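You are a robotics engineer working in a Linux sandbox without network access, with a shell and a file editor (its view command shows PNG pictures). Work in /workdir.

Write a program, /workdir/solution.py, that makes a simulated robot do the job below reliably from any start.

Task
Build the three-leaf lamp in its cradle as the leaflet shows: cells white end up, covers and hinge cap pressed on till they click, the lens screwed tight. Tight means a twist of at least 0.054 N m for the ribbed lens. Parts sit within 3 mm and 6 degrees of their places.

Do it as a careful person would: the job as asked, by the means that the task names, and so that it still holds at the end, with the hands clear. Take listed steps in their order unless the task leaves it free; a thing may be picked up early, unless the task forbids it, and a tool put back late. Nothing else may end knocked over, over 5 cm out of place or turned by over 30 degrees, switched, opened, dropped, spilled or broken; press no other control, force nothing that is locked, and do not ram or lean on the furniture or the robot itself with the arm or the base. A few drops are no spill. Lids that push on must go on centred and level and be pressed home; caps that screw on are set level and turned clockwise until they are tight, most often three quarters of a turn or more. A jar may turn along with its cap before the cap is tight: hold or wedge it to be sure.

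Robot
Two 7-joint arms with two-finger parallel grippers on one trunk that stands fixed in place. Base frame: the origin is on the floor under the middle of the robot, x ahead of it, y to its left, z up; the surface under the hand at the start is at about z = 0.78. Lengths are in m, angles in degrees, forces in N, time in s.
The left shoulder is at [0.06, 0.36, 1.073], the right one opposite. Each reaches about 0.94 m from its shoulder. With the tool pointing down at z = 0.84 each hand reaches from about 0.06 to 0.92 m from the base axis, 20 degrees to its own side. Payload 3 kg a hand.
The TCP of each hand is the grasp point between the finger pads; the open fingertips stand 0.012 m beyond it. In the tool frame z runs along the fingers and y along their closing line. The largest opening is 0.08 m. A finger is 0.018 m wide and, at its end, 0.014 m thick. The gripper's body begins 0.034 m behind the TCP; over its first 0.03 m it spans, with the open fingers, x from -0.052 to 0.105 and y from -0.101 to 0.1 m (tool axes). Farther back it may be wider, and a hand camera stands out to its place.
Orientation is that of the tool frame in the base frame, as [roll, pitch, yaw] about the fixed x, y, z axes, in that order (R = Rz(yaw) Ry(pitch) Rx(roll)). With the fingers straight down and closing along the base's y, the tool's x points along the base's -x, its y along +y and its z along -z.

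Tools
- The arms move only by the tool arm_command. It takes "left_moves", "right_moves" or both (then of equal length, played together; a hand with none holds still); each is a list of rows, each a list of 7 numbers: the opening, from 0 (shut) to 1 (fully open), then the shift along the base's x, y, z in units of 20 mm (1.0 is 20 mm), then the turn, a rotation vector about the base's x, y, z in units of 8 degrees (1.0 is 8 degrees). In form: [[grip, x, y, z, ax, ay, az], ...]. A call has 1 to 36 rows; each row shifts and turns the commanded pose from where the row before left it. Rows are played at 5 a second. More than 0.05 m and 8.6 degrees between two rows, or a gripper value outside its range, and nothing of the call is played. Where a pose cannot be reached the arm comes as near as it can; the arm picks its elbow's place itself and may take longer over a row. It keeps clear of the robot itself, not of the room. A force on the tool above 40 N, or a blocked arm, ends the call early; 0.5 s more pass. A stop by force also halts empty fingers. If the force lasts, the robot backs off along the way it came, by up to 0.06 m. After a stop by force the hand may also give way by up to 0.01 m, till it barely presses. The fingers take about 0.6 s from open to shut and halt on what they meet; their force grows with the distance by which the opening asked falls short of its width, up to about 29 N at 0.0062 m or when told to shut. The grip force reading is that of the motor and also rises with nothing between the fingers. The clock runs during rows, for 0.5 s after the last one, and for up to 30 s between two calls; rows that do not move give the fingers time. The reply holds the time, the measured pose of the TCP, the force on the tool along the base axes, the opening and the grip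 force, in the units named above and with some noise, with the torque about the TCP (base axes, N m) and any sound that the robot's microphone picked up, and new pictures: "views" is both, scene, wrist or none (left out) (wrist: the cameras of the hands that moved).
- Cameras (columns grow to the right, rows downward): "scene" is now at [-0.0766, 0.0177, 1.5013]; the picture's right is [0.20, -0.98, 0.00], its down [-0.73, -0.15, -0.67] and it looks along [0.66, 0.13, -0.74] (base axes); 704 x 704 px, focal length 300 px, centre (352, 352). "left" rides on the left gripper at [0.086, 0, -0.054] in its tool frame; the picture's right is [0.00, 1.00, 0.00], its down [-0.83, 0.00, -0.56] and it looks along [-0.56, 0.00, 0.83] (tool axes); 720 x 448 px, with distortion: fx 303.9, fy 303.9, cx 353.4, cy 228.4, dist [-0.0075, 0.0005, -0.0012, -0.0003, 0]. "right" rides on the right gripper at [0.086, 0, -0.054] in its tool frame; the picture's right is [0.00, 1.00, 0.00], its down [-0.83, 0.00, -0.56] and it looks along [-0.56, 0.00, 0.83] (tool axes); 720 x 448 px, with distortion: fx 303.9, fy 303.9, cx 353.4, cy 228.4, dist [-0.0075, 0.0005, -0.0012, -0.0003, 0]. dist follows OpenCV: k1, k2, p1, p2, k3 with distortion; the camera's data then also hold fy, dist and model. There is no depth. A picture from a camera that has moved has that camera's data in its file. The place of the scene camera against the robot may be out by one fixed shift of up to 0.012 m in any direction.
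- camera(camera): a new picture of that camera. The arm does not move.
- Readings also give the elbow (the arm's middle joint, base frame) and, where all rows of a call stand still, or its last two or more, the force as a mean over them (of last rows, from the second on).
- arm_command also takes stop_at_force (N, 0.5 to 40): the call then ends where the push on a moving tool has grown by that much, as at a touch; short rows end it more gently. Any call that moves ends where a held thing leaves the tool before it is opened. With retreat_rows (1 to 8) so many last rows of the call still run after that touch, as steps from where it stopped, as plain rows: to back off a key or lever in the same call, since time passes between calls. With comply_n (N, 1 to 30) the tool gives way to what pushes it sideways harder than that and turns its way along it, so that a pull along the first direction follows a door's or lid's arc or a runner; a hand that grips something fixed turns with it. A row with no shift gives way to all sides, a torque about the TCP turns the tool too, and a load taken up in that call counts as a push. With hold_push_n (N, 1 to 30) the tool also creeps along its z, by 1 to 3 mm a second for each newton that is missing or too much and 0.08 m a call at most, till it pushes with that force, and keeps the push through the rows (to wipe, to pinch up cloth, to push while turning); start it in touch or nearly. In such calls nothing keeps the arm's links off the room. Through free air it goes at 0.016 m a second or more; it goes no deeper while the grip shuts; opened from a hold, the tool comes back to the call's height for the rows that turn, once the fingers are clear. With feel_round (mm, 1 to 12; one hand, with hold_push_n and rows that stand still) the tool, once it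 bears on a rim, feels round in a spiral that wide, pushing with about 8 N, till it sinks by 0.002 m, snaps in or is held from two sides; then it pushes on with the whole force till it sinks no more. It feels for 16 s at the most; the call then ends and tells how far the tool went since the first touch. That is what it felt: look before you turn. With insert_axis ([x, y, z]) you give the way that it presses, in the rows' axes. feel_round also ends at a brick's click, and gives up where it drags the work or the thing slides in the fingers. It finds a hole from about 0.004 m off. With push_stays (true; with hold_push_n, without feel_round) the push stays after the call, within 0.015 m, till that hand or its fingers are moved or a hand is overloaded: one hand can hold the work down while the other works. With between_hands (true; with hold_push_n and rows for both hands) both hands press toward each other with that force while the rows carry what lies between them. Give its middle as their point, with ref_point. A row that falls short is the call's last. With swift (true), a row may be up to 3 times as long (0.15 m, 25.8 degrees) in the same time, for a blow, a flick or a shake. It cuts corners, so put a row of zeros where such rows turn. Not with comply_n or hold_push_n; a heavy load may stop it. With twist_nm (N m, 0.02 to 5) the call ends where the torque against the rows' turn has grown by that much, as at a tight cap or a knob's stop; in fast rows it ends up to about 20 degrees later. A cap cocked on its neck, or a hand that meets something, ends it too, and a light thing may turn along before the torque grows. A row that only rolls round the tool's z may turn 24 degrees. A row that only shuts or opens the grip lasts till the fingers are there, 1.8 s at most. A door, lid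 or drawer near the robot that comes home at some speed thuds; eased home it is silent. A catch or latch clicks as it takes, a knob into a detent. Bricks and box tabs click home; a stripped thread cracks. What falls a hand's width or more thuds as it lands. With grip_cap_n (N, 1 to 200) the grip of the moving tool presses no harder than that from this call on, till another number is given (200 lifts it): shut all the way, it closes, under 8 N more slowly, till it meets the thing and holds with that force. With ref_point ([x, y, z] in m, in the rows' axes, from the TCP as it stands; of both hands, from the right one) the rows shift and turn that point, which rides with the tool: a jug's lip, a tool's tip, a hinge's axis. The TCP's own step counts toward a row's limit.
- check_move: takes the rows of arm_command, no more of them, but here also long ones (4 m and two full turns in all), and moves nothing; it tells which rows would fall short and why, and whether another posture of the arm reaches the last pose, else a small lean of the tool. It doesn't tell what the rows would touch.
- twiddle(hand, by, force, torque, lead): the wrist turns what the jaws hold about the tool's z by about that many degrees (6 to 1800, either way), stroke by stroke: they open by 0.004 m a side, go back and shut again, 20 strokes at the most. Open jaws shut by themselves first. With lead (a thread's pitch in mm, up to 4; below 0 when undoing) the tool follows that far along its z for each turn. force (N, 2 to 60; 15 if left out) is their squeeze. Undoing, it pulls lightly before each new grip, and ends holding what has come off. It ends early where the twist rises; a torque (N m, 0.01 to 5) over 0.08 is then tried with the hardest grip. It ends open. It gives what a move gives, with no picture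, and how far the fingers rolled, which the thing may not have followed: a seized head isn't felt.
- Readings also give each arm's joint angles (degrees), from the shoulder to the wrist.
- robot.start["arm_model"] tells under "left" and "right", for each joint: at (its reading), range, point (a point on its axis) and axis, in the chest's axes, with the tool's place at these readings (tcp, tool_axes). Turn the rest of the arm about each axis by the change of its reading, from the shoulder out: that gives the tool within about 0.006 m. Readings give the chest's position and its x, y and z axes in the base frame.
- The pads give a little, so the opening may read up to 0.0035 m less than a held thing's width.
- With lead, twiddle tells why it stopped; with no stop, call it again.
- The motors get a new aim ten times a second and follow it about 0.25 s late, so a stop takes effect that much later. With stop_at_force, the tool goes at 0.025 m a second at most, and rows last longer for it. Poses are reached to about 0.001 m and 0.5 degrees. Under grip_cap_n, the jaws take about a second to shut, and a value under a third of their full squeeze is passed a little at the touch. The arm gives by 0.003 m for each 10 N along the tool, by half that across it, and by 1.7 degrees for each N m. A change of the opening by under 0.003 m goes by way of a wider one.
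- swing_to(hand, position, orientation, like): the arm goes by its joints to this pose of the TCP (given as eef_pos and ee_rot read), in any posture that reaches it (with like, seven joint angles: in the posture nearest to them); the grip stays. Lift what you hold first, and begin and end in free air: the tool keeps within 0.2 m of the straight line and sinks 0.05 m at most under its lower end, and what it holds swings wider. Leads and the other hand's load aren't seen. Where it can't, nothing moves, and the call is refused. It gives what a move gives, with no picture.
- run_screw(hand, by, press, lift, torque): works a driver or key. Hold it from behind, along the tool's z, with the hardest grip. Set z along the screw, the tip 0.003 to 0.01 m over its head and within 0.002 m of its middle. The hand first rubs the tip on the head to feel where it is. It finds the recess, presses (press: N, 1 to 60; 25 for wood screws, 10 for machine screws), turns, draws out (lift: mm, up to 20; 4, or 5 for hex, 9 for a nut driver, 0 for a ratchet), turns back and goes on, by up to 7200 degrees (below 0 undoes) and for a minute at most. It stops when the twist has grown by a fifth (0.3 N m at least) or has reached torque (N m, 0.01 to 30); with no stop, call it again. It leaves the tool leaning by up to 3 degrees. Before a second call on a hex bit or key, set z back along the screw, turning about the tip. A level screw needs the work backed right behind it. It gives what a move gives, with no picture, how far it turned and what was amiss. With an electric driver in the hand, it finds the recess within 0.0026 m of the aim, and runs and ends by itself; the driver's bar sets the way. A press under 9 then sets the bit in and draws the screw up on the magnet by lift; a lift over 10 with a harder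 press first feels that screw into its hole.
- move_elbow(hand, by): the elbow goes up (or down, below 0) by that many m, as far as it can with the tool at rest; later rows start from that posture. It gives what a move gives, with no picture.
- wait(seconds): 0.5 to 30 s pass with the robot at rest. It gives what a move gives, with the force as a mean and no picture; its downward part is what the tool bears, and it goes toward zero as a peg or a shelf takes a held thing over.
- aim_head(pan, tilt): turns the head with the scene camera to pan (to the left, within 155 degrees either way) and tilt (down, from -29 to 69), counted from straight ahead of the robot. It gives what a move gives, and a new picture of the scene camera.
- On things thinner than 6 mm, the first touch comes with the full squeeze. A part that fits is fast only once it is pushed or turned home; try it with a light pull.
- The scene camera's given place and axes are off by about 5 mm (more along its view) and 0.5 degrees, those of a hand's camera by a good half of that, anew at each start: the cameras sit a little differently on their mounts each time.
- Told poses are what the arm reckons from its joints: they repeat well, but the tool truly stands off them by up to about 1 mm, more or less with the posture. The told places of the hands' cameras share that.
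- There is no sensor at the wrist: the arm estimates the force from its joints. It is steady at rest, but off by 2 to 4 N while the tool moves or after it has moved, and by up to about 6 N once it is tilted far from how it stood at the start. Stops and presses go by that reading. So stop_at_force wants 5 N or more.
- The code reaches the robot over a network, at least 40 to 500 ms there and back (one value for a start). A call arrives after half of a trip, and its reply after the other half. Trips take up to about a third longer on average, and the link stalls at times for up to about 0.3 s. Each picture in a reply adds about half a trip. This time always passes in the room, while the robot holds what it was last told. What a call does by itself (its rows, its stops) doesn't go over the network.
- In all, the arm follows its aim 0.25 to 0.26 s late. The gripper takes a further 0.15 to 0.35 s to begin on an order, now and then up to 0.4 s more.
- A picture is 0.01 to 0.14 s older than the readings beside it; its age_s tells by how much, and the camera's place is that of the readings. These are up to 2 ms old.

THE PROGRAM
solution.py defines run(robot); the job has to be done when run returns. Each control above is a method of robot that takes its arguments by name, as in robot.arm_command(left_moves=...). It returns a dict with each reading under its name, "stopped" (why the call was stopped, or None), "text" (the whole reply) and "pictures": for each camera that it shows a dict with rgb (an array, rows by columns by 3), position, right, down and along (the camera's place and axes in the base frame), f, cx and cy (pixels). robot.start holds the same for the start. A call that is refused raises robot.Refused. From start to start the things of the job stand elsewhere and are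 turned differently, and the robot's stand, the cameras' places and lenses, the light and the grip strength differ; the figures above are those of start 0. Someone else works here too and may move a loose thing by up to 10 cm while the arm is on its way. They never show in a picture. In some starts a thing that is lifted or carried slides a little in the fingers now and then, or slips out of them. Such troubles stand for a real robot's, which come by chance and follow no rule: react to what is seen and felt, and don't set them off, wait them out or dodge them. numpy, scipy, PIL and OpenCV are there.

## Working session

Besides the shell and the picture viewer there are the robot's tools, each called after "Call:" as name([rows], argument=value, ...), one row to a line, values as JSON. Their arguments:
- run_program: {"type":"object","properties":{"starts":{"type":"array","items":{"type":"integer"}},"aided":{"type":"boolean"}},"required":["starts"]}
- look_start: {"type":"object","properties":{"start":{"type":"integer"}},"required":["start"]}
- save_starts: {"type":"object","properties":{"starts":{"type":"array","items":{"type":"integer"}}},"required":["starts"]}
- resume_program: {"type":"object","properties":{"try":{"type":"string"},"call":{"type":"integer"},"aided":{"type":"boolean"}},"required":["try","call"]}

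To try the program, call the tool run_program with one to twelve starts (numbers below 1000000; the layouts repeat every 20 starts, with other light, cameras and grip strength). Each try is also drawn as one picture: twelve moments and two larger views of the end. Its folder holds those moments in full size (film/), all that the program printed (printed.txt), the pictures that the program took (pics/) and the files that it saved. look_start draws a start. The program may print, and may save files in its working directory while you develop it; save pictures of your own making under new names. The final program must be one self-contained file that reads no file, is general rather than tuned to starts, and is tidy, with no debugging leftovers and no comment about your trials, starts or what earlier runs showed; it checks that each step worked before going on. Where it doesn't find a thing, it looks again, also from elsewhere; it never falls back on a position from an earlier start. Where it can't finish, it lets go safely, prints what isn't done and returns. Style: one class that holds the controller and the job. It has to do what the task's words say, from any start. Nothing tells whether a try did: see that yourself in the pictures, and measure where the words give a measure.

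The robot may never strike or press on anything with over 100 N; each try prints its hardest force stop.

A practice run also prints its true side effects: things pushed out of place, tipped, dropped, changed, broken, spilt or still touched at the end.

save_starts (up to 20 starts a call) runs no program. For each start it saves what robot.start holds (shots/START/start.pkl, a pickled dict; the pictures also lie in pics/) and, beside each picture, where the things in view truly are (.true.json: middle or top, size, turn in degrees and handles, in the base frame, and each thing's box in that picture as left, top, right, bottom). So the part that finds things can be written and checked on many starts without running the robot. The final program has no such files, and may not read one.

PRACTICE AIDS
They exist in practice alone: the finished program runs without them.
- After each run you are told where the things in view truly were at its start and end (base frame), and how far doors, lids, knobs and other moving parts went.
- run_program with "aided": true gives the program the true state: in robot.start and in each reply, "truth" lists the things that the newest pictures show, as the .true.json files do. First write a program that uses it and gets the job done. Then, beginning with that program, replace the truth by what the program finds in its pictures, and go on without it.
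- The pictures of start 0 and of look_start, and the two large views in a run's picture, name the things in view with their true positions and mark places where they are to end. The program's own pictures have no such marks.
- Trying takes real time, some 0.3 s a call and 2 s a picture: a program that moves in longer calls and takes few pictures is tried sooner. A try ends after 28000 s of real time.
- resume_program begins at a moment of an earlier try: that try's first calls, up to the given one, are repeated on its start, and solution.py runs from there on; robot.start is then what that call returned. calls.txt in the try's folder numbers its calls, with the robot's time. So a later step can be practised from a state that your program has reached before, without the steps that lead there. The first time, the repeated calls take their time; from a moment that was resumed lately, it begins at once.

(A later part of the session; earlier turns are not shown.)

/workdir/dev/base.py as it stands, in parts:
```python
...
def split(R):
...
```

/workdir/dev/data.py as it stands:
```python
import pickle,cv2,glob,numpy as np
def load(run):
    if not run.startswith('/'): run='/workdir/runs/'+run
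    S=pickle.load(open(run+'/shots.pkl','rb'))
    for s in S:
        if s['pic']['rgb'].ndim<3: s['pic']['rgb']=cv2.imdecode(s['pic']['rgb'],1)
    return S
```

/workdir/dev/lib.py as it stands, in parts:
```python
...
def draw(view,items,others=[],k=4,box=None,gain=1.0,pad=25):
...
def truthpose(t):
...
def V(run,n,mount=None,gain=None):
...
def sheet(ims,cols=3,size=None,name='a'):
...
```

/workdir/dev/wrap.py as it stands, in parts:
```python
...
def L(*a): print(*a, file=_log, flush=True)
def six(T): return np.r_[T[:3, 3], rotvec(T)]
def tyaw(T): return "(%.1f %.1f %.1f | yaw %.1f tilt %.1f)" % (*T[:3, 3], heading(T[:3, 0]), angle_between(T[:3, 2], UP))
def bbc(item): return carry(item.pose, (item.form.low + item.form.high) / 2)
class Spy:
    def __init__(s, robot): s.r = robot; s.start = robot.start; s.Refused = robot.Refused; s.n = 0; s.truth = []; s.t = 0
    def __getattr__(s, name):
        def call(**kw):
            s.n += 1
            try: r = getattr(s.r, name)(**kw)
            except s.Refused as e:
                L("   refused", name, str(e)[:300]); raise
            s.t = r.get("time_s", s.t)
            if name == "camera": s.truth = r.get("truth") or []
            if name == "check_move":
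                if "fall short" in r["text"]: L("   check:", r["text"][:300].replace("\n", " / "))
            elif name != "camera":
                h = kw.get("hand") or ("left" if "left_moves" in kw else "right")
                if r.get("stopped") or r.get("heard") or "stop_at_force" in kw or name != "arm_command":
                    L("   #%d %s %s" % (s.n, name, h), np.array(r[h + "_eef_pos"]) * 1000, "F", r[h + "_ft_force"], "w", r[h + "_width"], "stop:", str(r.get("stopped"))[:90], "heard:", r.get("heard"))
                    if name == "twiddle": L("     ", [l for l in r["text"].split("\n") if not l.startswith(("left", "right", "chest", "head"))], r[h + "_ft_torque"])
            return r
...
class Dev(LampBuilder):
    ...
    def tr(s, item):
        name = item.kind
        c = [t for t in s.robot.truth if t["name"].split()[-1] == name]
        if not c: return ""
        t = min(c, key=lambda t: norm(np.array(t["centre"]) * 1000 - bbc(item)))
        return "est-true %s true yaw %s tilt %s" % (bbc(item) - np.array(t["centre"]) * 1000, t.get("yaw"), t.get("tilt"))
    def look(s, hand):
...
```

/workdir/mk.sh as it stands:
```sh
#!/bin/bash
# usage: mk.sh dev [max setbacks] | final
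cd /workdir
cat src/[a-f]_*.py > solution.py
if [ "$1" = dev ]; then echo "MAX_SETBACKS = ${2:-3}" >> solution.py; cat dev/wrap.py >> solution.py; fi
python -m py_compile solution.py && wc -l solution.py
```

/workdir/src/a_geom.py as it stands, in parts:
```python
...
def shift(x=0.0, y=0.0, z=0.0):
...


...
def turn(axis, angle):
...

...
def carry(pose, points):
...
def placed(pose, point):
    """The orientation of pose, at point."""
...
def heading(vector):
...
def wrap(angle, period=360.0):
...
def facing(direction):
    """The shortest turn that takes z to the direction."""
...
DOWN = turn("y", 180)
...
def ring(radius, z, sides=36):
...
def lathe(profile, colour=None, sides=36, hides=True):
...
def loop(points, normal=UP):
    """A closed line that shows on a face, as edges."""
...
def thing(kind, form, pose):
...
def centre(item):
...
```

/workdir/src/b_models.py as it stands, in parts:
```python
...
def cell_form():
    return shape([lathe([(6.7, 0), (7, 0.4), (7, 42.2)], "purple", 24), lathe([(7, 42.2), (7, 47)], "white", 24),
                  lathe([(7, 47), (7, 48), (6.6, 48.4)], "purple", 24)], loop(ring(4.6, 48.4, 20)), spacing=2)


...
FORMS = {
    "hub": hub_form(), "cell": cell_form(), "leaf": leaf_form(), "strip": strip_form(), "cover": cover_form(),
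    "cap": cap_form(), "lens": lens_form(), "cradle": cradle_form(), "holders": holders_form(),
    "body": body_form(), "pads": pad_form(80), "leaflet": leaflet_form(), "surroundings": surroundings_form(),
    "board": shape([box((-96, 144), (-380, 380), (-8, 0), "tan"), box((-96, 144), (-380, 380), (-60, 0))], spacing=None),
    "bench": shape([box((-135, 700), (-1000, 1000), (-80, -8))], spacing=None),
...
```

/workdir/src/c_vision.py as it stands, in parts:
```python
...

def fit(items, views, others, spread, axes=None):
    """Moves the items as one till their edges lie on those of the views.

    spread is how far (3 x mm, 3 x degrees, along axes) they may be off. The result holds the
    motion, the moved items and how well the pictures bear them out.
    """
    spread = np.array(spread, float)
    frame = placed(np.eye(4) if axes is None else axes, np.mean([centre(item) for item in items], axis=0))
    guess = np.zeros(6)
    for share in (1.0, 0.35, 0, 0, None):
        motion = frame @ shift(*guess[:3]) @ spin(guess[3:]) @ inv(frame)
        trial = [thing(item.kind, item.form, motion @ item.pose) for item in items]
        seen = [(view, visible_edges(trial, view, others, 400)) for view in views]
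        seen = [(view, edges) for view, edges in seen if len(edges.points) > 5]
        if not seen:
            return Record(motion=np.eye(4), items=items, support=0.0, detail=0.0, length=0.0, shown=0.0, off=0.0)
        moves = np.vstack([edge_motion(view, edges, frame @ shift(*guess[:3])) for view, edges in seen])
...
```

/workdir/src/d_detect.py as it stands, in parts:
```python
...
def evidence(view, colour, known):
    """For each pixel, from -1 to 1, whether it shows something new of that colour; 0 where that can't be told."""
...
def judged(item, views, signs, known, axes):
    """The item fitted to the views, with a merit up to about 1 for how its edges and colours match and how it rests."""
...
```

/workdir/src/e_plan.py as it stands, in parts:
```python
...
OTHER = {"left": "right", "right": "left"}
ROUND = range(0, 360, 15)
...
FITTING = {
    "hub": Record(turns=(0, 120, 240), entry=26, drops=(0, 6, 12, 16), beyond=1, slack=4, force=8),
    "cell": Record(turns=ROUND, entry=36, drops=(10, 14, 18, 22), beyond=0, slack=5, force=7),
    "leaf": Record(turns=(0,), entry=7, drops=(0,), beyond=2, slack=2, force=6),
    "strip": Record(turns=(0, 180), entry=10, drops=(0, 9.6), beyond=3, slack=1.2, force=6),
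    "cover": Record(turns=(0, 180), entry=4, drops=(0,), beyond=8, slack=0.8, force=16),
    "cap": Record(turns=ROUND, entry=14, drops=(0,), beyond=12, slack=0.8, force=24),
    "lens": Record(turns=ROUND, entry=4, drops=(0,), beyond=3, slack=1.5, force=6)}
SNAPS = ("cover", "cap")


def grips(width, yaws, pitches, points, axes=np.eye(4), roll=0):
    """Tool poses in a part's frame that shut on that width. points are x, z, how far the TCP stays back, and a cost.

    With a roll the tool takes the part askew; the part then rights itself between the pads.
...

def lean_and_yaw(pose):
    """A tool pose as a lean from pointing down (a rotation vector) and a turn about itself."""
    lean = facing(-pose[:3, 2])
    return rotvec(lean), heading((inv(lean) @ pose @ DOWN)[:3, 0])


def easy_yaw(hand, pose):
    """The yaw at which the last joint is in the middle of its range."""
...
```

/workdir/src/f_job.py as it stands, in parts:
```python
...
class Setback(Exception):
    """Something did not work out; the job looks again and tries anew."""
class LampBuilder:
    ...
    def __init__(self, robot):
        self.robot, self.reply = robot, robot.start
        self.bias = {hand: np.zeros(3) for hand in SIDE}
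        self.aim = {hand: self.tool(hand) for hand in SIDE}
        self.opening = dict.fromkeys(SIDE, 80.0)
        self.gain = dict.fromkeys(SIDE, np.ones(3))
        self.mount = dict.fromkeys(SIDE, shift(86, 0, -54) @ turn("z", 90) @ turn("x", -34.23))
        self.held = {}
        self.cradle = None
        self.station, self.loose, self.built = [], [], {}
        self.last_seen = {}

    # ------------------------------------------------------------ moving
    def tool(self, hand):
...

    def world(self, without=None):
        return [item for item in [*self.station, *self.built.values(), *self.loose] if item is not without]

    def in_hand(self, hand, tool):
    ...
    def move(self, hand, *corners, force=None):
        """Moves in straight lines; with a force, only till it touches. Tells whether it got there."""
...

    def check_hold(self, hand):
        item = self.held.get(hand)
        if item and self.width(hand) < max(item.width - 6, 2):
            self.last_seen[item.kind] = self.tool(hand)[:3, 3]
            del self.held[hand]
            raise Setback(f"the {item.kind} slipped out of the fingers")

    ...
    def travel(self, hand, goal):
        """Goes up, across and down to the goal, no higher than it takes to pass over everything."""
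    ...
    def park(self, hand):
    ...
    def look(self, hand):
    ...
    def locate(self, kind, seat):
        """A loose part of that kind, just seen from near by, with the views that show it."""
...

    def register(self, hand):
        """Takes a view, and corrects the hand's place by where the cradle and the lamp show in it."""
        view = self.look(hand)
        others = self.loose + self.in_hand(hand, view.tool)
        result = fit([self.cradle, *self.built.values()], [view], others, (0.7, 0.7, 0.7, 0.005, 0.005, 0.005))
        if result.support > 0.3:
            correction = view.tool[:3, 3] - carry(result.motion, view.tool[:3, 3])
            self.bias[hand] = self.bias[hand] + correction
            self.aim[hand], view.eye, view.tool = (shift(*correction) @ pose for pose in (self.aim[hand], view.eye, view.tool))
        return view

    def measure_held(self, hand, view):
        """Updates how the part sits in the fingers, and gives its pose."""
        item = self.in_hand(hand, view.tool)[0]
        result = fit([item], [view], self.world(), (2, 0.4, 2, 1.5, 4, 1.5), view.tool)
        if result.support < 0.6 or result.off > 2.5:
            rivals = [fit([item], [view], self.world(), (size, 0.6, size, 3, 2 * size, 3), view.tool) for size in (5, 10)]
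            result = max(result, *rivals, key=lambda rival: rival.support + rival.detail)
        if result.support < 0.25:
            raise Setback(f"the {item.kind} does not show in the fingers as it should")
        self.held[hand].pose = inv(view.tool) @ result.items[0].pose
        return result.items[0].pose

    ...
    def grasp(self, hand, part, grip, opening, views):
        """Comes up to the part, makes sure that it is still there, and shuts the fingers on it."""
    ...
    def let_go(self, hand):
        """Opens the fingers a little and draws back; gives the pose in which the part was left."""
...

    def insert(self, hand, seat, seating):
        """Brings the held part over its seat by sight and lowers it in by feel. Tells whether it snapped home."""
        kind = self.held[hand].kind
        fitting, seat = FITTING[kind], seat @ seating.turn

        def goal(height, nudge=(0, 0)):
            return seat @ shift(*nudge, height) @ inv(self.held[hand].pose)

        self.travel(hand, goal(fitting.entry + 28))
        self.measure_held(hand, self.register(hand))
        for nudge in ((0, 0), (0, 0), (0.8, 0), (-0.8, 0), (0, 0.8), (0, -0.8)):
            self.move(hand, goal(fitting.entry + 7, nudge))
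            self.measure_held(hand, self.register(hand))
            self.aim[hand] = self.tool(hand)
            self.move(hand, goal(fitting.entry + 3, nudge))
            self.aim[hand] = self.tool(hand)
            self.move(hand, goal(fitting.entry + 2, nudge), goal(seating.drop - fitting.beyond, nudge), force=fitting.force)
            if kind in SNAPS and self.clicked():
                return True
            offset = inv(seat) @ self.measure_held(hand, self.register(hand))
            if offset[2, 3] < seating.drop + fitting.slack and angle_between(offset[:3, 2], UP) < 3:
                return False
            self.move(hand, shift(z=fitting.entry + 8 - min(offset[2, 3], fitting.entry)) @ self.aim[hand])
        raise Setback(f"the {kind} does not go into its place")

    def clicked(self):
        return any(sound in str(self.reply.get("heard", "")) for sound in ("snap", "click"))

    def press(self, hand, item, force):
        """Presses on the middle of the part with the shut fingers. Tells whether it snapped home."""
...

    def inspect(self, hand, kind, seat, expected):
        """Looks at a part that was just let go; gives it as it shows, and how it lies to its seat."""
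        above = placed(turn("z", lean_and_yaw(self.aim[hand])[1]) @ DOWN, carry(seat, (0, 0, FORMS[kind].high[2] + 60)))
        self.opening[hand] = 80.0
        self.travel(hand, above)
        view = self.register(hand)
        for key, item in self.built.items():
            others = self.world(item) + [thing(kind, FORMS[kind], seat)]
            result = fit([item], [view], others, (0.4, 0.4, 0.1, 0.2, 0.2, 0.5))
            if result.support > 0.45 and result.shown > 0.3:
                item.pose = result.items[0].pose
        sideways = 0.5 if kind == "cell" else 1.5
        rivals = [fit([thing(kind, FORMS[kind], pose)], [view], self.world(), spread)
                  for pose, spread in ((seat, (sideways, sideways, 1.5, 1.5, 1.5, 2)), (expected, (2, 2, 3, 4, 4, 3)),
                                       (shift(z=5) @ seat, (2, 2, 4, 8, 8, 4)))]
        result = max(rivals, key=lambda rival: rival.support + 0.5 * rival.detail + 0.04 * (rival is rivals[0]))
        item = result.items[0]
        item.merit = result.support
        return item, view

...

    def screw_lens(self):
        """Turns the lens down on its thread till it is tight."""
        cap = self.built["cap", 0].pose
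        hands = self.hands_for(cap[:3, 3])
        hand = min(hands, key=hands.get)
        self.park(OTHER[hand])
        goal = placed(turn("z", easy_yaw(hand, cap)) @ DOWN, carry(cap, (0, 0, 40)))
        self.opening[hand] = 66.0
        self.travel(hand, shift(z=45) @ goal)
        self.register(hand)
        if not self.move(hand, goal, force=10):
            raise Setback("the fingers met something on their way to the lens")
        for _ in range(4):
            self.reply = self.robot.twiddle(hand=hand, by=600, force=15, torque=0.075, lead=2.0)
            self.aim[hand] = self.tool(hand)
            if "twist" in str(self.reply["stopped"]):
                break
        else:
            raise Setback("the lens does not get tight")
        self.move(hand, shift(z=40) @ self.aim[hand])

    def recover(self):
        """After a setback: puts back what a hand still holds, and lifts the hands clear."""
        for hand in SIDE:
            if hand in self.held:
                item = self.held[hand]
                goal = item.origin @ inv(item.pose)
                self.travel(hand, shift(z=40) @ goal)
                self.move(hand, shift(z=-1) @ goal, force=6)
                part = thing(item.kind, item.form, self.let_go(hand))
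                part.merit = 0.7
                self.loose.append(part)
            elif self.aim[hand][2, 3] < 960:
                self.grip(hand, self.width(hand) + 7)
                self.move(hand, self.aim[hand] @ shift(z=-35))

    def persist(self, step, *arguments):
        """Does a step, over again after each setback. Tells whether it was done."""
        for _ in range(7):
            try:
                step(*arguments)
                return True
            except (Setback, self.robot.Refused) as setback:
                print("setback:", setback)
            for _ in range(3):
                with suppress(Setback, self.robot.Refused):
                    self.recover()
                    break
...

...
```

```bash
cd /workdir; python - <<'EOF'
p='src/c_vision.py'; s=open(p).read()
s=s.replace('''def fit(items, views, others, spread, axes=None):
    """Moves the items as one till their edges lie on those of the views.

    spread is how far (3 x mm, 3 x degrees, along axes) they may be off. The result holds the
    motion, the moved items and how well the pictures bear them out.
    """
    spread = np.array(spread, float)
    frame = placed(np.eye(4) if axes is None else axes, np.mean([centre(item) for item in items], axis=0))
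''','''def fit(items, views, others, spread, axes=np.eye(4), pivot=None):
    """Moves the items as one till their edges lie on those of the views.

    spread is how far they may be off: 3 x mm along the axes, 3 x degrees about the pivot (else their middle).
    The result holds the motion, the moved items and how well the pictures bear them out.
    """
    spread = np.array(spread, float)
    frame = placed(axes, np.mean([centre(item) for item in items], axis=0) if pivot is None else pivot)
''')
open(p,'w').write(s)

p='src/e_plan.py'; s=open(p).read()
s=s.replace('''SNAPS = ("cover", "cap")
''','''SNAPS = ("cover", "cap")

# The hub and the leaves have some play in the cradle: how much, about which point, and what rides on them.
PLAY = {"hub": Record(spread=(0.3, 0.3, 0.15, 1.2, 1.2, 1.5), pivot=(0, 0, 13), riders=("cap", "lens")),
        "leaf": Record(spread=(0.7, 0.6, 0.2, 0.4, 0.3, 0.8), pivot=(0, 0, 0), riders=("strip", "cover"))}
''')
open(p,'w').write(s)

p='src/f_job.py'; s=open(p).read()
a=s.index("    def register(self, hand):"); b=s.index("    def measure_held(")
s=s[:a]+'''    def register(self, hand, others=()):
        """Takes a view, corrects the hand's place by where the cradle shows in it, and follows the lamp's play."""
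        view = self.look(hand)
        others = [*others, *self.in_hand(hand, view.tool)]
        result = fit([self.cradle], [view], self.world(self.cradle) + others, (0.5, 0.5, 0.5, 0.005, 0.005, 0.005))
        if result.support > 0.3:
            correction = view.tool[:3, 3] - carry(result.motion, view.tool[:3, 3])
            self.bias[hand] = self.bias[hand] + correction
            self.aim[hand], view.eye, view.tool = (shift(*correction) @ pose for pose in (self.aim[hand], view.eye, view.tool))
        for (kind, index), base in self.built.items():
            if kind in PLAY:
                play, self.play[kind, index] = self.play.get((kind, index), np.eye(4)), np.eye(4)
                self.arrange()
                group = [base] + [self.built[rider, index] for rider in PLAY[kind].riders if (rider, index) in self.built]
                result = fit(group, [view], self.world(*group) + others, PLAY[kind].spread, base.pose, carry(base.pose, PLAY[kind].pivot))
                seen = result.support > 0.35 and result.shown > 0.25
                self.play[kind, index] = inv(base.pose) @ result.items[0].pose if seen else play
        self.arrange()
        return view

    def arrange(self):
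        for key, item in self.built.items():
            item.pose = self.seat(*key) @ self.play.get(key, np.eye(4))

'''+s[b:]
s=s.replace('''    def world(self, without=None):
        return [item for item in [*self.station, *self.built.values(), *self.loose] if item is not without]''',
'''    def world(self, *without):
        return [item for item in [*self.station, *self.built.values(), *self.loose] if all(item is not one for one in without)]''')
s=s.replace('''        self.station, self.loose, self.built = [], [], {}
        self.last_seen = {}
''','''        self.station, self.loose, self.built, self.play = [], [], {}, {}
        self.last_seen = {}
        self.placing = None
''')
s=s.replace('''        result = fit([item], [view], self.world(), (2, 0.4, 2, 1.5, 4, 1.5), view.tool)
        if result.support < 0.6 or result.off > 2.5:
            rivals = [fit([item], [view], self.world(), (size, 0.6, size, 3, 2 * size, 3), view.tool) for size in (5, 10)]
            result = max(result, *rivals, key=lambda rival: rival.support + rival.detail)
''','''        rivals = [fit([item], [view], self.world(), (size, 0.3 + size / 20, size, 0.6 + size / 4, 2 * size, 0.6 + size / 4),
                      view.tool, view.tool[:3, 3]) for size in (0.4, 3, 9)]
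        result = max(rivals, key=lambda rival: rival.support + 0.5 * rival.detail + 0.08 * (rival is rivals[0]))
''')
s=s.replace('''    def check_hold(self, hand):''','''    def ease(self, hand, *corners):
        """Moves slowly where nothing should be met."""
        self.aim[hand] = self.tool(hand)
        if not self.move(hand, *corners, force=9):
            raise Setback(f"the {hand} hand met something on its way")

    def check_hold(self, hand):''')
a=s.index("    def insert(self"); b=s.index("    def clicked(")
s=s[:a]+'''    def insert(self, hand, key, seating):
        """Brings the held part over its seat by sight and lowers it in by feel."""
        kind, fitting = key[0], FITTING[key[0]]

        def goal(height, nudge=(0, 0)):
            return self.seat(*key) @ shift(*nudge, height) @ seating.turn @ inv(self.held[hand].pose)

        self.travel(hand, goal(fitting.entry + 28))
        self.placing = Record(hand=hand, turn=seating.turn, snapped=False, expected=self.seat(*key) @ seating.turn)
        self.measure_held(hand, self.register(hand))
        for nudge in ((0, 0), (0, 0), (0.8, 0), (-0.8, 0), (0, 0.8), (0, -0.8)):
            self.ease(hand, goal(fitting.entry + 12, nudge), goal(fitting.entry + 5, nudge))
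            self.measure_held(hand, self.register(hand))
            self.ease(hand, goal(fitting.entry + 3, nudge))
            self.aim[hand] = self.tool(hand)
            self.move(hand, goal(fitting.entry + 2, nudge), goal(seating.drop - fitting.beyond, nudge), force=fitting.force)
            if kind in SNAPS and self.clicked():
                self.placing.snapped = True
                return
            pose = self.measure_held(hand, self.register(hand))
            proud = misfit(thing(kind, FORMS[kind], pose), self.seat(*key) @ seating.turn)[1]
            if proud < seating.drop + fitting.slack:
                return
            self.move(hand, shift(z=fitting.entry + 12 - min(proud, fitting.entry)) @ self.aim[hand])
        raise Setback(f"the {kind} does not go into its place")

'''+s[b:]
a=s.index("    def inspect(self"); b=s.index("    def screw_lens(")
s=s[:a]+'''    def inspect(self, key, yaws):
        """Looks at the seat from above with the hand at these yaws, and gives the part as it shows there."""
        kind, hand, views = key[0], self.placing.hand, []
        self.opening[hand] = 80.0
        for yaw in yaws:
            seat = self.seat(*key) @ self.placing.turn
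            self.travel(hand, placed(turn("z", yaw) @ DOWN, carry(seat, (0, 0, FORMS[kind].high[2] + 60))))
            views.append(self.register(hand, [thing(kind, FORMS[kind], seat)]))
        seat = self.seat(*key) @ self.placing.turn
        rivals = [fit([thing(kind, FORMS[kind], pose)], views, self.world(), spread)
                  for pose, spread in ((seat, (0.7, 0.7, 0.4, 0.7, 0.7, 1.2)), (self.placing.expected, (2, 2, 3, 4, 4, 3)),
                                       (shift(z=5) @ seat, (2, 2, 4, 8, 8, 4)))]
        result = max(rivals, key=lambda rival: rival.support + 0.5 * rival.detail + 0.08 * (rival is rivals[0]))
        item = result.items[0]
        item.merit = result.support
        return item

    def confirm(self, key):
        """Checks that the part sits in its seat, and presses it home if it stands proud."""
        kind, placing = key[0], self.placing
        easy = easy_yaw(placing.hand, self.seat(*key))
        for attempt in range(4):
            item = self.inspect(key, (easy + 50, easy - 50) if attempt else (lean_and_yaw(self.aim[placing.hand])[1],))
            aside, proud = misfit(item, self.seat(*key) @ placing.turn)
            in_line = item.merit > 0.3 and aside < 3
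            if in_line and proud < 2 and (placing.snapped or kind not in SNAPS):
                self.placing = None
                self.built[key] = item
                self.play[key] = inv(self.seat(*key)) @ item.pose @ inv(placing.turn) if kind in PLAY else np.eye(4)
                self.arrange()
                return
            if in_line and kind in ("hub", "cell", *SNAPS):
                placing.snapped = self.press(placing.hand, item, 30 if kind in SNAPS else 10) or proud < 1
            elif attempt:
                break
        self.placing, self.last_seen[kind] = None, centre(item)
        self.loose += [item] * (item.merit > 0.4)
        raise Setback(f"the {kind} does not sit right")

    def install(self, kind, index):
        """Fetches a part, seats it and checks it."""
        if not self.placing:
            seat = self.seat(kind, index)
            part, views = self.locate(kind, seat)
            plan = self.plan(part, seat)
            self.park(OTHER[plan.hand])
            self.grasp(plan.hand, part, plan.grip, plan.opening, views)
            self.move(plan.hand, shift(z=40) @ self.aim[plan.hand])
            self.insert(plan.hand, (kind, index), plan.seating)
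            self.placing.expected = self.tool(plan.hand) @ self.held[plan.hand].pose
            self.let_go(plan.hand)
        self.confirm((kind, index))

'''+s[b:]
s=s.replace('''                item = self.held[hand]
                goal = item.origin @ inv(item.pose)
''','''                item, self.placing = self.held[hand], None
                goal = item.origin @ inv(item.pose)
''')
s=s.replace('''        if not self.move(hand, goal, force=10):
            raise Setback("the fingers met something on their way to the lens")
''','''        self.ease(hand, placed(goal, carry(self.built["cap", 0].pose, (0, 0, 40))))
''')
open(p,'w').write(s)

p='src/e_plan.py'; s=open(p).read()
s=s.replace('''def lean_and_yaw(pose):''','''def misfit(item, seat):
    """How far any point of the part lies aside of where it belongs, and how far any stands proud."""
    offset = inv(seat) @ item.pose
    if FITTING[item.kind].turns is ROUND:
        offset = offset @ turn("z", -heading(offset[:3, 0]))
    moves = carry(offset, item.form.corners) - item.form.corners
    return norm(moves[:, :2], axis=1).max(), moves[:, 2].max()


def lean_and_yaw(pose):''')
s=s.replace("beyond=2, slack=2, force=6","beyond=2, slack=2.5, force=6").replace("beyond=3, slack=1.2, force=6","beyond=3, slack=2, force=6").replace("beyond=8, slack=0.8","beyond=8, slack=1.2").replace("beyond=12, slack=0.8","beyond=12, slack=1.2").replace("beyond=3, slack=1.5","beyond=3, slack=2")
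open(p,'w').write(s)

p='src/b_models.py'; s=open(p).read()
s=s.replace('''lathe([(6.7, 0), (7, 0.4), (7, 42.2)], "purple", 24), lathe([(7, 42.2), (7, 47)], "white", 24),
                  lathe([(7, 47), (7, 48), (6.6, 48.4)], "purple", 24)], loop(ring(4.6, 48.4, 20)), spacing=2)''',
'''lathe([(5.8, 0), (7, 1.2), (7, 42.6)], "purple", 24), lathe([(7, 42.6), (7, 47.2)], "white", 24),
                  lathe([(7, 47.2), (7, 48), (6.6, 48.4)], "purple", 24)], loop(ring(4.6, 48.4, 20)), spacing=2)''')
open(p,'w').write(s)

p='dev/wrap.py'; s=open(p).read()
a=s.index("    def register("); b=s.index("    def persist(")
s=s[:a]+'''    def register(s, hand, *a):
        b = s.bias[hand].copy(); v = super().register(hand, *a)
        s._reg = "bias %s hub %s" % (s.bias[hand], six(s.play.get(("hub", 0), np.eye(4)))[3:]); return v
    def measure_held(s, hand, view):
        b = s.held[hand].pose.copy(); p = super().measure_held(hand, view)
        it = thing(s.held[hand].kind, s.held[hand].form, p)
        L("   held v%d" % s.shots, "change", six(s.held[hand].pose @ inv(b)), "to seat", tyaw(inv(s.seat(*s._key) @ s._turn) @ p), s.tr(it), getattr(s, "_reg", "")); return p
    def insert(s, hand, key, seating):
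        s._key, s._turn = key, seating.turn; return super().insert(hand, key, seating)
    def inspect(s, key, *a):
        r = super().inspect(key, *a); seat = s.seat(*key) @ s.placing.turn
        L("  inspect v%d" % s.shots, "%.2f" % r.merit, tyaw(inv(seat) @ r.pose), "misfit %.1f %.1f" % misfit(r, seat), s.tr(r), s._reg); return r
'''+s[b:]
s=s.replace('''or r.get("heard") or "stop_at_force" in kw or''','''or r.get("heard") or kw.get("stop_at_force", 9) != 9 or''').replace('''str(r.get("stopped"))[:90]''','''str(r.get("stopped")).replace("the force on the tool changed by as much as was asked", "F").split("; the c")[0][:90]''')
s=s.replace('''"est-true %s true yaw %s tilt %s" % (bbc(item) -''','''"e-t %s y%s t%s" % (bbc(item) -''').replace('''def bbc(item): return carry(item.pose, (item.form.low + item.form.high) / 2)''','''def bbc(item):
    if item.kind == "hub": return centre(item)
    return carry(item.pose, (item.form.low + item.form.high) / 2)''')
s=s.replace('''        return "e-t''','''        if name == "hub":
            t = dict(t); t["centre"] = np.array(t["centre"]) - 0.0065 * np.array([np.cos(np.radians(t["yaw"] + 90)), np.sin(np.radians(t["yaw"] + 90)), 0])
        return "e-t''')
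open(p,'w').write(s)
EOF
./mk.sh dev 4
```

```text
1465 solution.py
```

Call:
run_program(starts=[13], aided=true)

```text
start 13: the program ran to its end; ended at 311 s after 202 calls; force stops 0; side effects: none; picture: runs/016_start13/film.png
truly, at the start (base frame, m): orange hub middle [0.693, 0.359, 0.817], turned 119.0 degrees; purple cell middle [0.453, 0.245, 0.813], turned -90.0 degrees; grey leaf middle [0.411, 0.288, 0.794], turned -91.0 degrees; light strip middle [0.447, -0.205, 0.8], turned -90.0 degrees; purple cell middle [0.453, 0.2, 0.813], turned -90.0 degrees; grey leaf middle [0.502, 0.312, 0.794], turned 23.0 degrees; light strip middle [0.525, -0.205, 0.8], turned -90.0 degrees; purple cell middle [0.453, 0.155, 0.813], turned -90.0 degrees; grey leaf middle [0.603, 0.315, 0.794], turned 90.0 degrees; light strip middle [0.603, -0.205, 0.8], turned -90.0 degrees; opal cover middle [0.432, -0.304, 0.794], turned 2.0 degrees; opal cover middle [0.55, -0.368, 0.794], turned -1.0 degrees; opal cover middle [0.683, -0.362, 0.791], turned 160.0 degrees; orange hinge cap middle [0.593, 0.096, 0.801], turned -90.0 degrees; ribbed lens middle [0.593, -0.092, 0.801], turned -90.0 degrees; green press button middle [0.796, -0.341, 0.857], slid to -0.0 (shut 0.0, open 0.005)
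truly, at the end (base frame, m): orange hub middle [0.498, -0.006, 0.833], turned 151.0 degrees; purple cell middle [0.508, 0.012, 0.857], turned -89.0 degrees; grey leaf middle [0.462, 0.068, 0.863], turned 120.0 degrees; light strip middle [0.447, -0.205, 0.8], turned -90.0 degrees; purple cell middle [0.486, -0.001, 0.857], turned -134.0 degrees; grey leaf middle [0.502, 0.312, 0.794], turned 23.0 degrees; light strip middle [0.525, -0.205, 0.8], turned -90.0 degrees; purple cell middle [0.508, -0.013, 0.857], turned -77.0 degrees; grey leaf middle [0.581, 0.0, 0.863], turned 0.0 degrees; light strip middle [0.603, -0.205, 0.8], turned -90.0 degrees; opal cover middle [0.432, -0.304, 0.794], turned 2.0 degrees; opal cover middle [0.55, -0.368, 0.794], turned -1.0 degrees; opal cover middle [0.683, -0.362, 0.791], turned 160.0 degrees; orange hinge cap middle [0.593, 0.096, 0.801], turned -90.0 degrees; ribbed lens middle [0.593, -0.092, 0.801], turned -90.0 degrees; lamp cradle middle [0.522, 0.0, 0.825], turned -90.0 degrees
truly, parts that move: green press button slides from 0 (shut) to 5 (open) mm: -0 at the start, -0 to -0 on the way, -0 at the end; battery lead turns from 0 (shut) to 110 (open) degrees: -0 at the start, -0 to -0 on the way, -0 at the end
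setback: no hand can take the leaf to its place
setback: no hand can take the leaf to its place
setback: no hand can take the leaf to its place
dev stop
```

```bash
cd /workdir; tail -n +19 runs/016_start13/log.txt | cut -c1-210
```

```text
  located v14 hub 0.89 (698.3 362.6 780.6 | yaw 89.2 tilt 0.4) e-t [-0.5  0.2  1.1] y119.0 t0
  plan left cost 2.33 grip [-2.3 -3.9 56. ] [-0. -0. -1.] w 56 open 70 drop 0
   #35 arm_command left [700.9 360.3 836.5] F [1.5, -0.5, 3.5] w 0.07 stop: None heard: None
  grasped v15 (698.2 362.5 780.5 | yaw 89.2 tilt 0.2) e-t [-0.6  0.3  1. ] y119.0 t0 width 54.9
   held v16 change [-1.4  0.   0.5 -0.6  0.2  0.1] to seat (-0.6 -1.4 54.3 | yaw -0.1 tilt 0.6) e-t [0.2 0.2 0.5] y150.0 t1 bias [-0.3  0.   0.4] hub [0. 0. 0.]
   held v17 change [-0.1  0.   0.  -0.1 -0.1 -0.1] to seat (0.0 0.0 30.5 | yaw -0.1 tilt 0.2) e-t [0.6 0.2 0.8] y150.0 t0 bias [-0.1 -0.2  0.1] hub [0. 0. 0.]
   #43 arm_command left [503.6   0.3 852.9] F [-1.0, -0.4, 1.3] w 0.0549 stop: stopped in row 4 (left hand): F heard: None
   held v18 change [-0.  -0.   0.  -0.   0.1 -0. ] to seat (0.1 -0.3 0.5 | yaw 0.0 tilt 0.5) e-t [ 0.5  0.8 -0.3] y150.0 t1 bias [ 0.1  0.2 -0.1] hub [0. 0. 0.]
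  inspect v19 0.57 (-0.4 -0.6 0.6 | yaw -0.1 tilt 0.5) misfit 0.7 0.9 e-t [-0.1  0.4  0.8] y150.0 t0 bias [-0.2  0.1  0.1] hub [0. 0. 0.]
== install ('cell', 0) call 48 t 86.5 cpu 22 v 19
  located v21 cell 0.66 (451.7 245.4 789.9 | yaw -0.8 tilt 0.8) e-t [-1.1  0.1  1.1] y-90.0 t0
  plan left cost 1.96 grip [-0.  0. 44.] [ 0. -0. -1.] w 14 open 28 drop 10
   #57 arm_command left [453.6 245.  832.8] F [-0.8, 0.0, 1.1] w 0.0283 stop: None heard: None
  grasped v22 (452.5 245.2 789.1 | yaw -0.8 tilt 0.8) e-t [-0.2  0.1  0.3] y-90.0 t0 width 13.3
   held v23 change [-0.1  0.  -0.2  0.2  0.6 -0. ] to seat (-1.0 0.6 64.8 | yaw -0.1 tilt 0.3) e-t [ 0.3 -0.2  0.7] y-89.0 t1 bias [0.  0.  0.2] hub [ 0.   0.1 -0.2]
   held v24 change [ 0.1 -0.   0.  -0.2  0.6 -0. ] to seat (-0.0 0.7 40.6 | yaw 0.3 tilt 0.8) e-t [-0.5  0.6  0.6] y-89.0 t1 bias [0.1 0.3 0. ] hub [ 0.2  0.  -0.2]
   #65 arm_command left [508.   12.1 885.4] F [0.3, -1.3, 1.4] w 0.0133 stop: None heard: None
   held v25 change [ 0.  -0.   0.   0.   0.3 -0. ] to seat (-0.3 0.7 9.6 | yaw -0.6 tilt 1.0) e-t [ 0.   0.2 -0.2] y-89.0 t2 bias [-0.   0.1 -0. ] hub [1.1 0.5 0.2]
  inspect v26 0.78 (0.2 -0.4 0.2 | yaw -0.0 tilt 0.1) misfit 0.5 0.2 e-t [ 0.6 -0.2 -1.2] y-89.0 t2 bias [0.2 0.1 0.2] hub [-0.9  1.1 -0.5]
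== install ('cell', 1) call 70 t 118.1 cpu 27 v 26
  located v28 cell 0.67 (453.9 199.8 789.5 | yaw -179.6 tilt 1.5) e-t [ 0.3 -0.1  0.7] y-90.0 t0
  plan left cost 2.08 grip [ 0. -0. 44.] [-0.  0. -1.] w 14 open 28 drop 10
   #79 arm_command left [452.9 200.1 833. ] F [0.2, -0.9, 2.4] w 0.0283 stop: None heard: None
  grasped v29 (453.8 200.1 789.1 | yaw -179.7 tilt 0.6) e-t [ 0.5 -0.   0.3] y-90.0 t0 width 13.3
   held v30 change [ 0.1 -0.1 -0.1  0.6  0.9  0. ] to seat (0.5 0.2 63.9 | yaw -0.2 tilt 1.1) e-t [-0.1 -0.1  0.2] y-136.0 t2 bias [-0.1 -0.1 -0.1] hub [-1.2  1.  -0.2]
   held v31 change [ 0.1  0.  -0.   0.1  0.6  0. ] to seat (0.1 -1.0 41.1 | yaw 0.4 tilt 0.7) e-t [0.6 0.1 0.4] y-135.0 t2 bias [-0.3  0.1 -0.1] hub [-1.1  0.9 -0.4]
   #87 arm_command left [487.4   1.1 885.8] F [0.8, -1.2, 0.3] w 0.0133 stop: None heard: None
   held v32 change [ 0. -0. -0.  0.  0. -0.] to seat (0.4 -0.6 10.0 | yaw -0.2 tilt 1.4) e-t [-0.1  0.9  0.1] y-136.0 t3 bias [-0.2  0.  -0.1] hub [ 0.2  0.2 -0.2]
  inspect v33 0.45 (0.0 0.4 0.1 | yaw 0.0 tilt 0.2) misfit 0.6 0.2 e-t [-0.1 -0.8 -1.1] y-135.0 t2 bias [-0.1  0.  -0. ] hub [-1.1 -1.   0.1]
== install ('cell', 2) call 92 t 150.8 cpu 33 v 33
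  located v35 cell 0.65 (453.8 155.6 789.6 | yaw -177.8 tilt 2.1) e-t [-0.   0.2  0.7] y-90.0 t0
  plan left cost 2.16 grip [ 0. -0. 44.] [-0.  0. -1.] w 14 open 28 drop 10
   #101 arm_command left [453.6 155.2 833.3] F [-0.7, -1.2, 3.2] w 0.0276 stop: None heard: None
  grasped v36 (453.7 155.3 788.8 | yaw -177.8 tilt 0.9) e-t [0.4 0.1 0. ] y-90.0 t0 width 13.3
   held v37 change [-0.1 -0.  -0.   1.2  0.4  0. ] to seat (1.4 0.3 64.2 | yaw -0.2 tilt 1.1) e-t [-0.6 -0.6  0.6] y-77.0 t2 bias [-0.3  0.   0. ] hub [-0.8 -0.9  0.1]
   held v38 change [0.1 0.1 0.  0.3 0.6 0. ] to seat (-0.5 -0.4 40.7 | yaw -0.1 tilt 0.5) e-t [-0.8  0.1  0.1] y-77.0 t2 bias [ 0.2 -0.   0.3] hub [-0.9 -0.9  0. ]
   #109 arm_command left [506.2 -11.8 886.4] F [-0.6, -0.8, 4.4] w 0.0133 stop: None heard: None
   held v39 change [ 0.  -0.  -0.   0.1  0.1  0. ] to seat (0.5 -0.7 10.8 | yaw 0.1 tilt 1.0) e-t [-0.6 -0.  -0.1] y-77.0 t3 bias [-0.2  0.1  0.3] hub [ 0.  -0.8 -0.2]
  inspect v40 0.72 (-0.0 0.4 0.1 | yaw 0.0 tilt 0.2) misfit 0.6 0.2 e-t [ 0.5 -0.8 -1. ] y-77.0 t0 bias [-0.1 -0.   0.2] hub [ 0.6  0.1 -0.2]
== install ('leaf', 0) call 114 t 184.1 cpu 38 v 40
  located v42 leaf 0.65 (606.6 321.6 796.3 | yaw -90.0 tilt 178.5) e-t [ 3.7  0.3 -4.2] y90.0 t0
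  SETBACK no hand can take the leaf to its place call 118 v 42
  located v44 leaf 0.69 (606.3 321.6 796.6 | yaw -89.9 tilt 179.9) e-t [ 3.3  0.3 -3.9] y90.0 t0
  SETBACK no hand can take the leaf to its place call 124 v 44
  located v46 leaf 0.97 (602.1 321.8 788.3 | yaw -90.0 tilt 3.4) e-t [-0.5  0.5  0.8] y90.0 t0
  plan left cost 3.17 grip [-0.   0.  17.5] [ 0.  0. -1.] w 40 open 54 drop 0
   #135 arm_command left [603.4 321.5 805.5] F [0.5, -0.7, 2.0] w 0.0536 stop: None heard: None
  grasped v47 (602.4 321.9 788.4 | yaw -90.0 tilt 2.7) e-t [-0.3  0.6  0.8] y90.0 t0 width 39.2
   held v48 change [-0.   0.1  0.2 -0.6  0.7 -0. ] to seat (0.0 0.3 35.2 | yaw -0.2 tilt 0.8) e-t [-0.4  0.4 -0.4] y1.0 t3 bias [-0.3 -0.2  0.1] hub [ 0.6  0.1 -0.2]
   held v49 change [-0.  -0.1 -0.  -0.6 -0.  -0. ] to seat (-2.0 0.1 11.4 | yaw 0.5 tilt 0.9) e-t [-0.8 -0.2 -0.3] y1.0 t2 bias [-0.1  0.1 -0. ] hub [ 0.3 -1.1  0.2]
   #143 arm_command left [584.7  -0.3 874.9] F [0.6, 0.3, 2.9] w 0.0392 stop: stopped in row 4 (left hand): F heard: None
   held v50 change [-0.  -0.1 -0.  -0.6  0.2  0. ] to seat (0.4 0.1 0.0 | yaw 0.2 tilt 0.4) e-t [-0.6 -0.2 -0.5] y0.0 t1 bias [ 0.1  0.1 -0.3] hub [ 0.2 -0.6  0.1]
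  inspect v51 0.81 (-1.0 0.2 -0.4 | yaw 0.0 tilt 0.5) misfit 1.1 0.0 e-t [ 0.3 -0.4 -0. ] y0.0 t0 bias [-0.3 -0.  -0.2] hub [ 0.4 -0.   0.1]
== install ('leaf', 1) call 148 t 229.6 cpu 44 v 51
  located v53 leaf 1.01 (410.0 281.8 788.0 | yaw 88.9 tilt 2.2) e-t [-0.6  0.1  0.4] y-91.0 t0
  plan left cost 2.74 grip [-0.   0.  17.5] [ 0.  0. -1.] w 40 open 54 drop 0
   #157 arm_command left [411.7 281.  805.9] F [0.1, -1.2, 4.0] w 0.0539 stop: None heard: None
  grasped v54 (410.2 281.7 788.0 | yaw 88.9 tilt 1.4) e-t [-0.5  0.1  0.5] y-91.0 t0 width 39.5
   held v55 change [-1.5  0.3 -0.3  2.6 -0.2 -0.2] to seat (2.1 -0.8 35.8 | yaw 0.2 tilt 2.6) e-t [ 0.1 -0.4  0.2] y120.0 t4 bias [-0.3  0.2  0.4] hub [ 0.4 -0.   0.1]
   held v56 change [-0.1  0.  -0.   0.3  0.1  0.1] to seat (-1.2 0.4 12.2 | yaw -0.3 tilt 0.4) e-t [-0.  -0.1  0.6] y120.0 t1 bias [-0.2  0.3  0.4] hub [1.3 0.8 0.1]
   #165 arm_command left [458.7  73.  881.5] F [-0.7, 0.3, 0.8] w 0.0395 stop: stopped in row 3 (left hand): F heard: None
   held v57 change [ 0.1  0.  -0.   0.2 -0.1 -0. ] to seat (-0.4 0.6 7.9 | yaw 0.2 tilt 0.1) e-t [-0.2 -0.1  0.3] y120.0 t0 bias [-0.2  0.4  0.4] hub [1.7 1.  0. ]
   held v58 change [-0.2  0.   0.   0.2  0.1  0. ] to seat (1.2 0.1 12.0 | yaw 0.0 tilt 0.4) e-t [-0.3 -0.3  0.5] y120.0 t1 bias [-0.3  0.4  0.3] hub [1.2 0.5 0.6]
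   #171 arm_command left [457.4  73.  878.2] F [0.2, -1.1, 2.6] w 0.0392 stop: stopped in row 4 (left hand): F heard: None
   held v59 change [ 0.3 -0.   0.1 -0.1 -0.6  0.2] to seat (0.7 -0.6 4.4 | yaw -0.6 tilt 0.4) e-t [-0.6 -0.3 -0.1] y119.0 t1 bias [-0.1  0.2  0.4] hub [0.4 0.2 0.2]
   held v60 change [-0.1  0.  -0.2 -0.2 -0.6 -0.1] to seat (0.4 0.9 12.2 | yaw 0.2 tilt 0.8) e-t [ 0.1 -0.5 -0.3] y120.0 t1 bias [-0.1  0.2  0.1] hub [1.4 0.8 0.7]
   #177 arm_command left [459.1  72.1 878.8] F [0.3, -1.7, 1.5] w 0.0392 stop: stopped in row 4 (left hand): F heard: None
   held v61 change [ 0.2 -0.  -0.1 -0.1 -0.8  0.1] to seat (2.0 0.4 5.2 | yaw -0.6 tilt 1.2) e-t [ 0.3 -0.4 -0.3] y119.0 t1 bias [0.1 0.1 0.3] hub [0.7 0.8 0.8]
   held v62 change [0.1 0.  0.  0.1 0.2 0. ] to seat (-1.8 0.5 11.5 | yaw 0.1 tilt 0.1) e-t [-0.3  0.3 -0.1] y120.0 t0 bias [-0.   0.   0.3] hub [1.3 0.8 0.7]
   #183 arm_command left [457.5  74.  873.7] F [1.7, 0.1, 1.6] w 0.0392 stop: stopped in row 4 (left hand): F heard: None
   held v63 change [-0.  -0.  -0.  -0.   0.  -0.1] to seat (-0.3 -0.0 0.2 | yaw 0.1 tilt 0.1) e-t [-0.6 -0.2  0.6] y120.0 t0 bias [-0.2  0.2  0.4] hub [0.3 0.3 0.9]
  inspect v64 0.72 (-1.8 0.1 0.0 | yaw 0.2 tilt 0.3) misfit 1.9 0.3 e-t [-0.7  0.   0.4] y120.0 t0 bias [-0.3  0.1  0.4] hub [1.4 0.7 0.6]
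== install ('leaf', 2) call 188 t 288.4 cpu 55 v 64
  located v68 leaf 0.68 (339.6 314.2 796.9 | yaw 89.8 tilt 51.8) e-t [-157.3    8.5    6.9] y23.0 t0
  SETBACK no hand can take the leaf to its place call 196 v 68
  located v70 leaf 0.72 (344.4 176.1 807.7 | yaw -91.9 tilt 120.3) e-t [-123.5  101.8  -58.3] y120.0 t0
  SETBACK no hand can take the leaf to its place call 202 v 70
end call 202 t 310.5 cpu 66
```

```bash
cd /workdir/dev; python - <<'EOF'
from lib import *
ims=[]
for ns in ((41,42),(45,46),(65,66)):
    vs=[V(16,n) for n in ns]
    c=[t for t in vs[0].truth+vs[1].truth if t['name']=='grey leaf']
    t=min(c,key=lambda t:norm(np.array(t['centre'])*1000-carry(vs[0].tool,(-35,0,130))))
    it=thing('leaf',FORMS['leaf'],truthpose(t)[1]); print(t)
    others=[o for o in vs[0].world if norm(centre(o)-centre(it))>25]
    r=fit([it],vs,others,(2,2,2,3,3,3)); print(six(inv(it.pose)@r.items[0].pose),r.support,r.detail)
    signs=[evidence(v,'dark',others) for v in vs]
    print(judged(it,vs,signs,others,facing(centre(it)-vs[0].eye[:3,3])).merit)
    ims+=[draw(v,r.items,others,k=500,pad=15,gain=1.3) for v in vs]
sheet(ims,3)
EOF
```

```text
{'name': 'grey leaf', 'centre': [0.603, 0.315, 0.794], 'size': [0.097, 0.04, 0.013], 'yaw': 90.0, 'tilt': 0, 'foot_top_z': [0.788, 0.801]}
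[-0.26 -0.62  1.17 -2.89  0.1   0.04] 0.6642656440218476 0.24391670255445316
0.83709287043552
{'name': 'grey leaf', 'centre': [0.603, 0.315, 0.794], 'size': [0.097, 0.04, 0.013], 'yaw': 90.0, 'tilt': 0, 'foot_top_z': [0.788, 0.801]}
[-0.29 -0.8   0.73 -3.18  0.11 -0.01] 0.6792219128748858 0.2696963807590958
0.9662586015552992
{'name': 'grey leaf', 'centre': [0.502, 0.312, 0.794], 'size': [0.097, 0.04, 0.013], 'yaw': 23.0, 'tilt': 0, 'foot_top_z': [0.788, 0.801]}
[-0.06 -1.43  0.61  1.27 -1.08 -0.39] 0.5681262952429572 0.22584387598257066
0.8618013418268804
```

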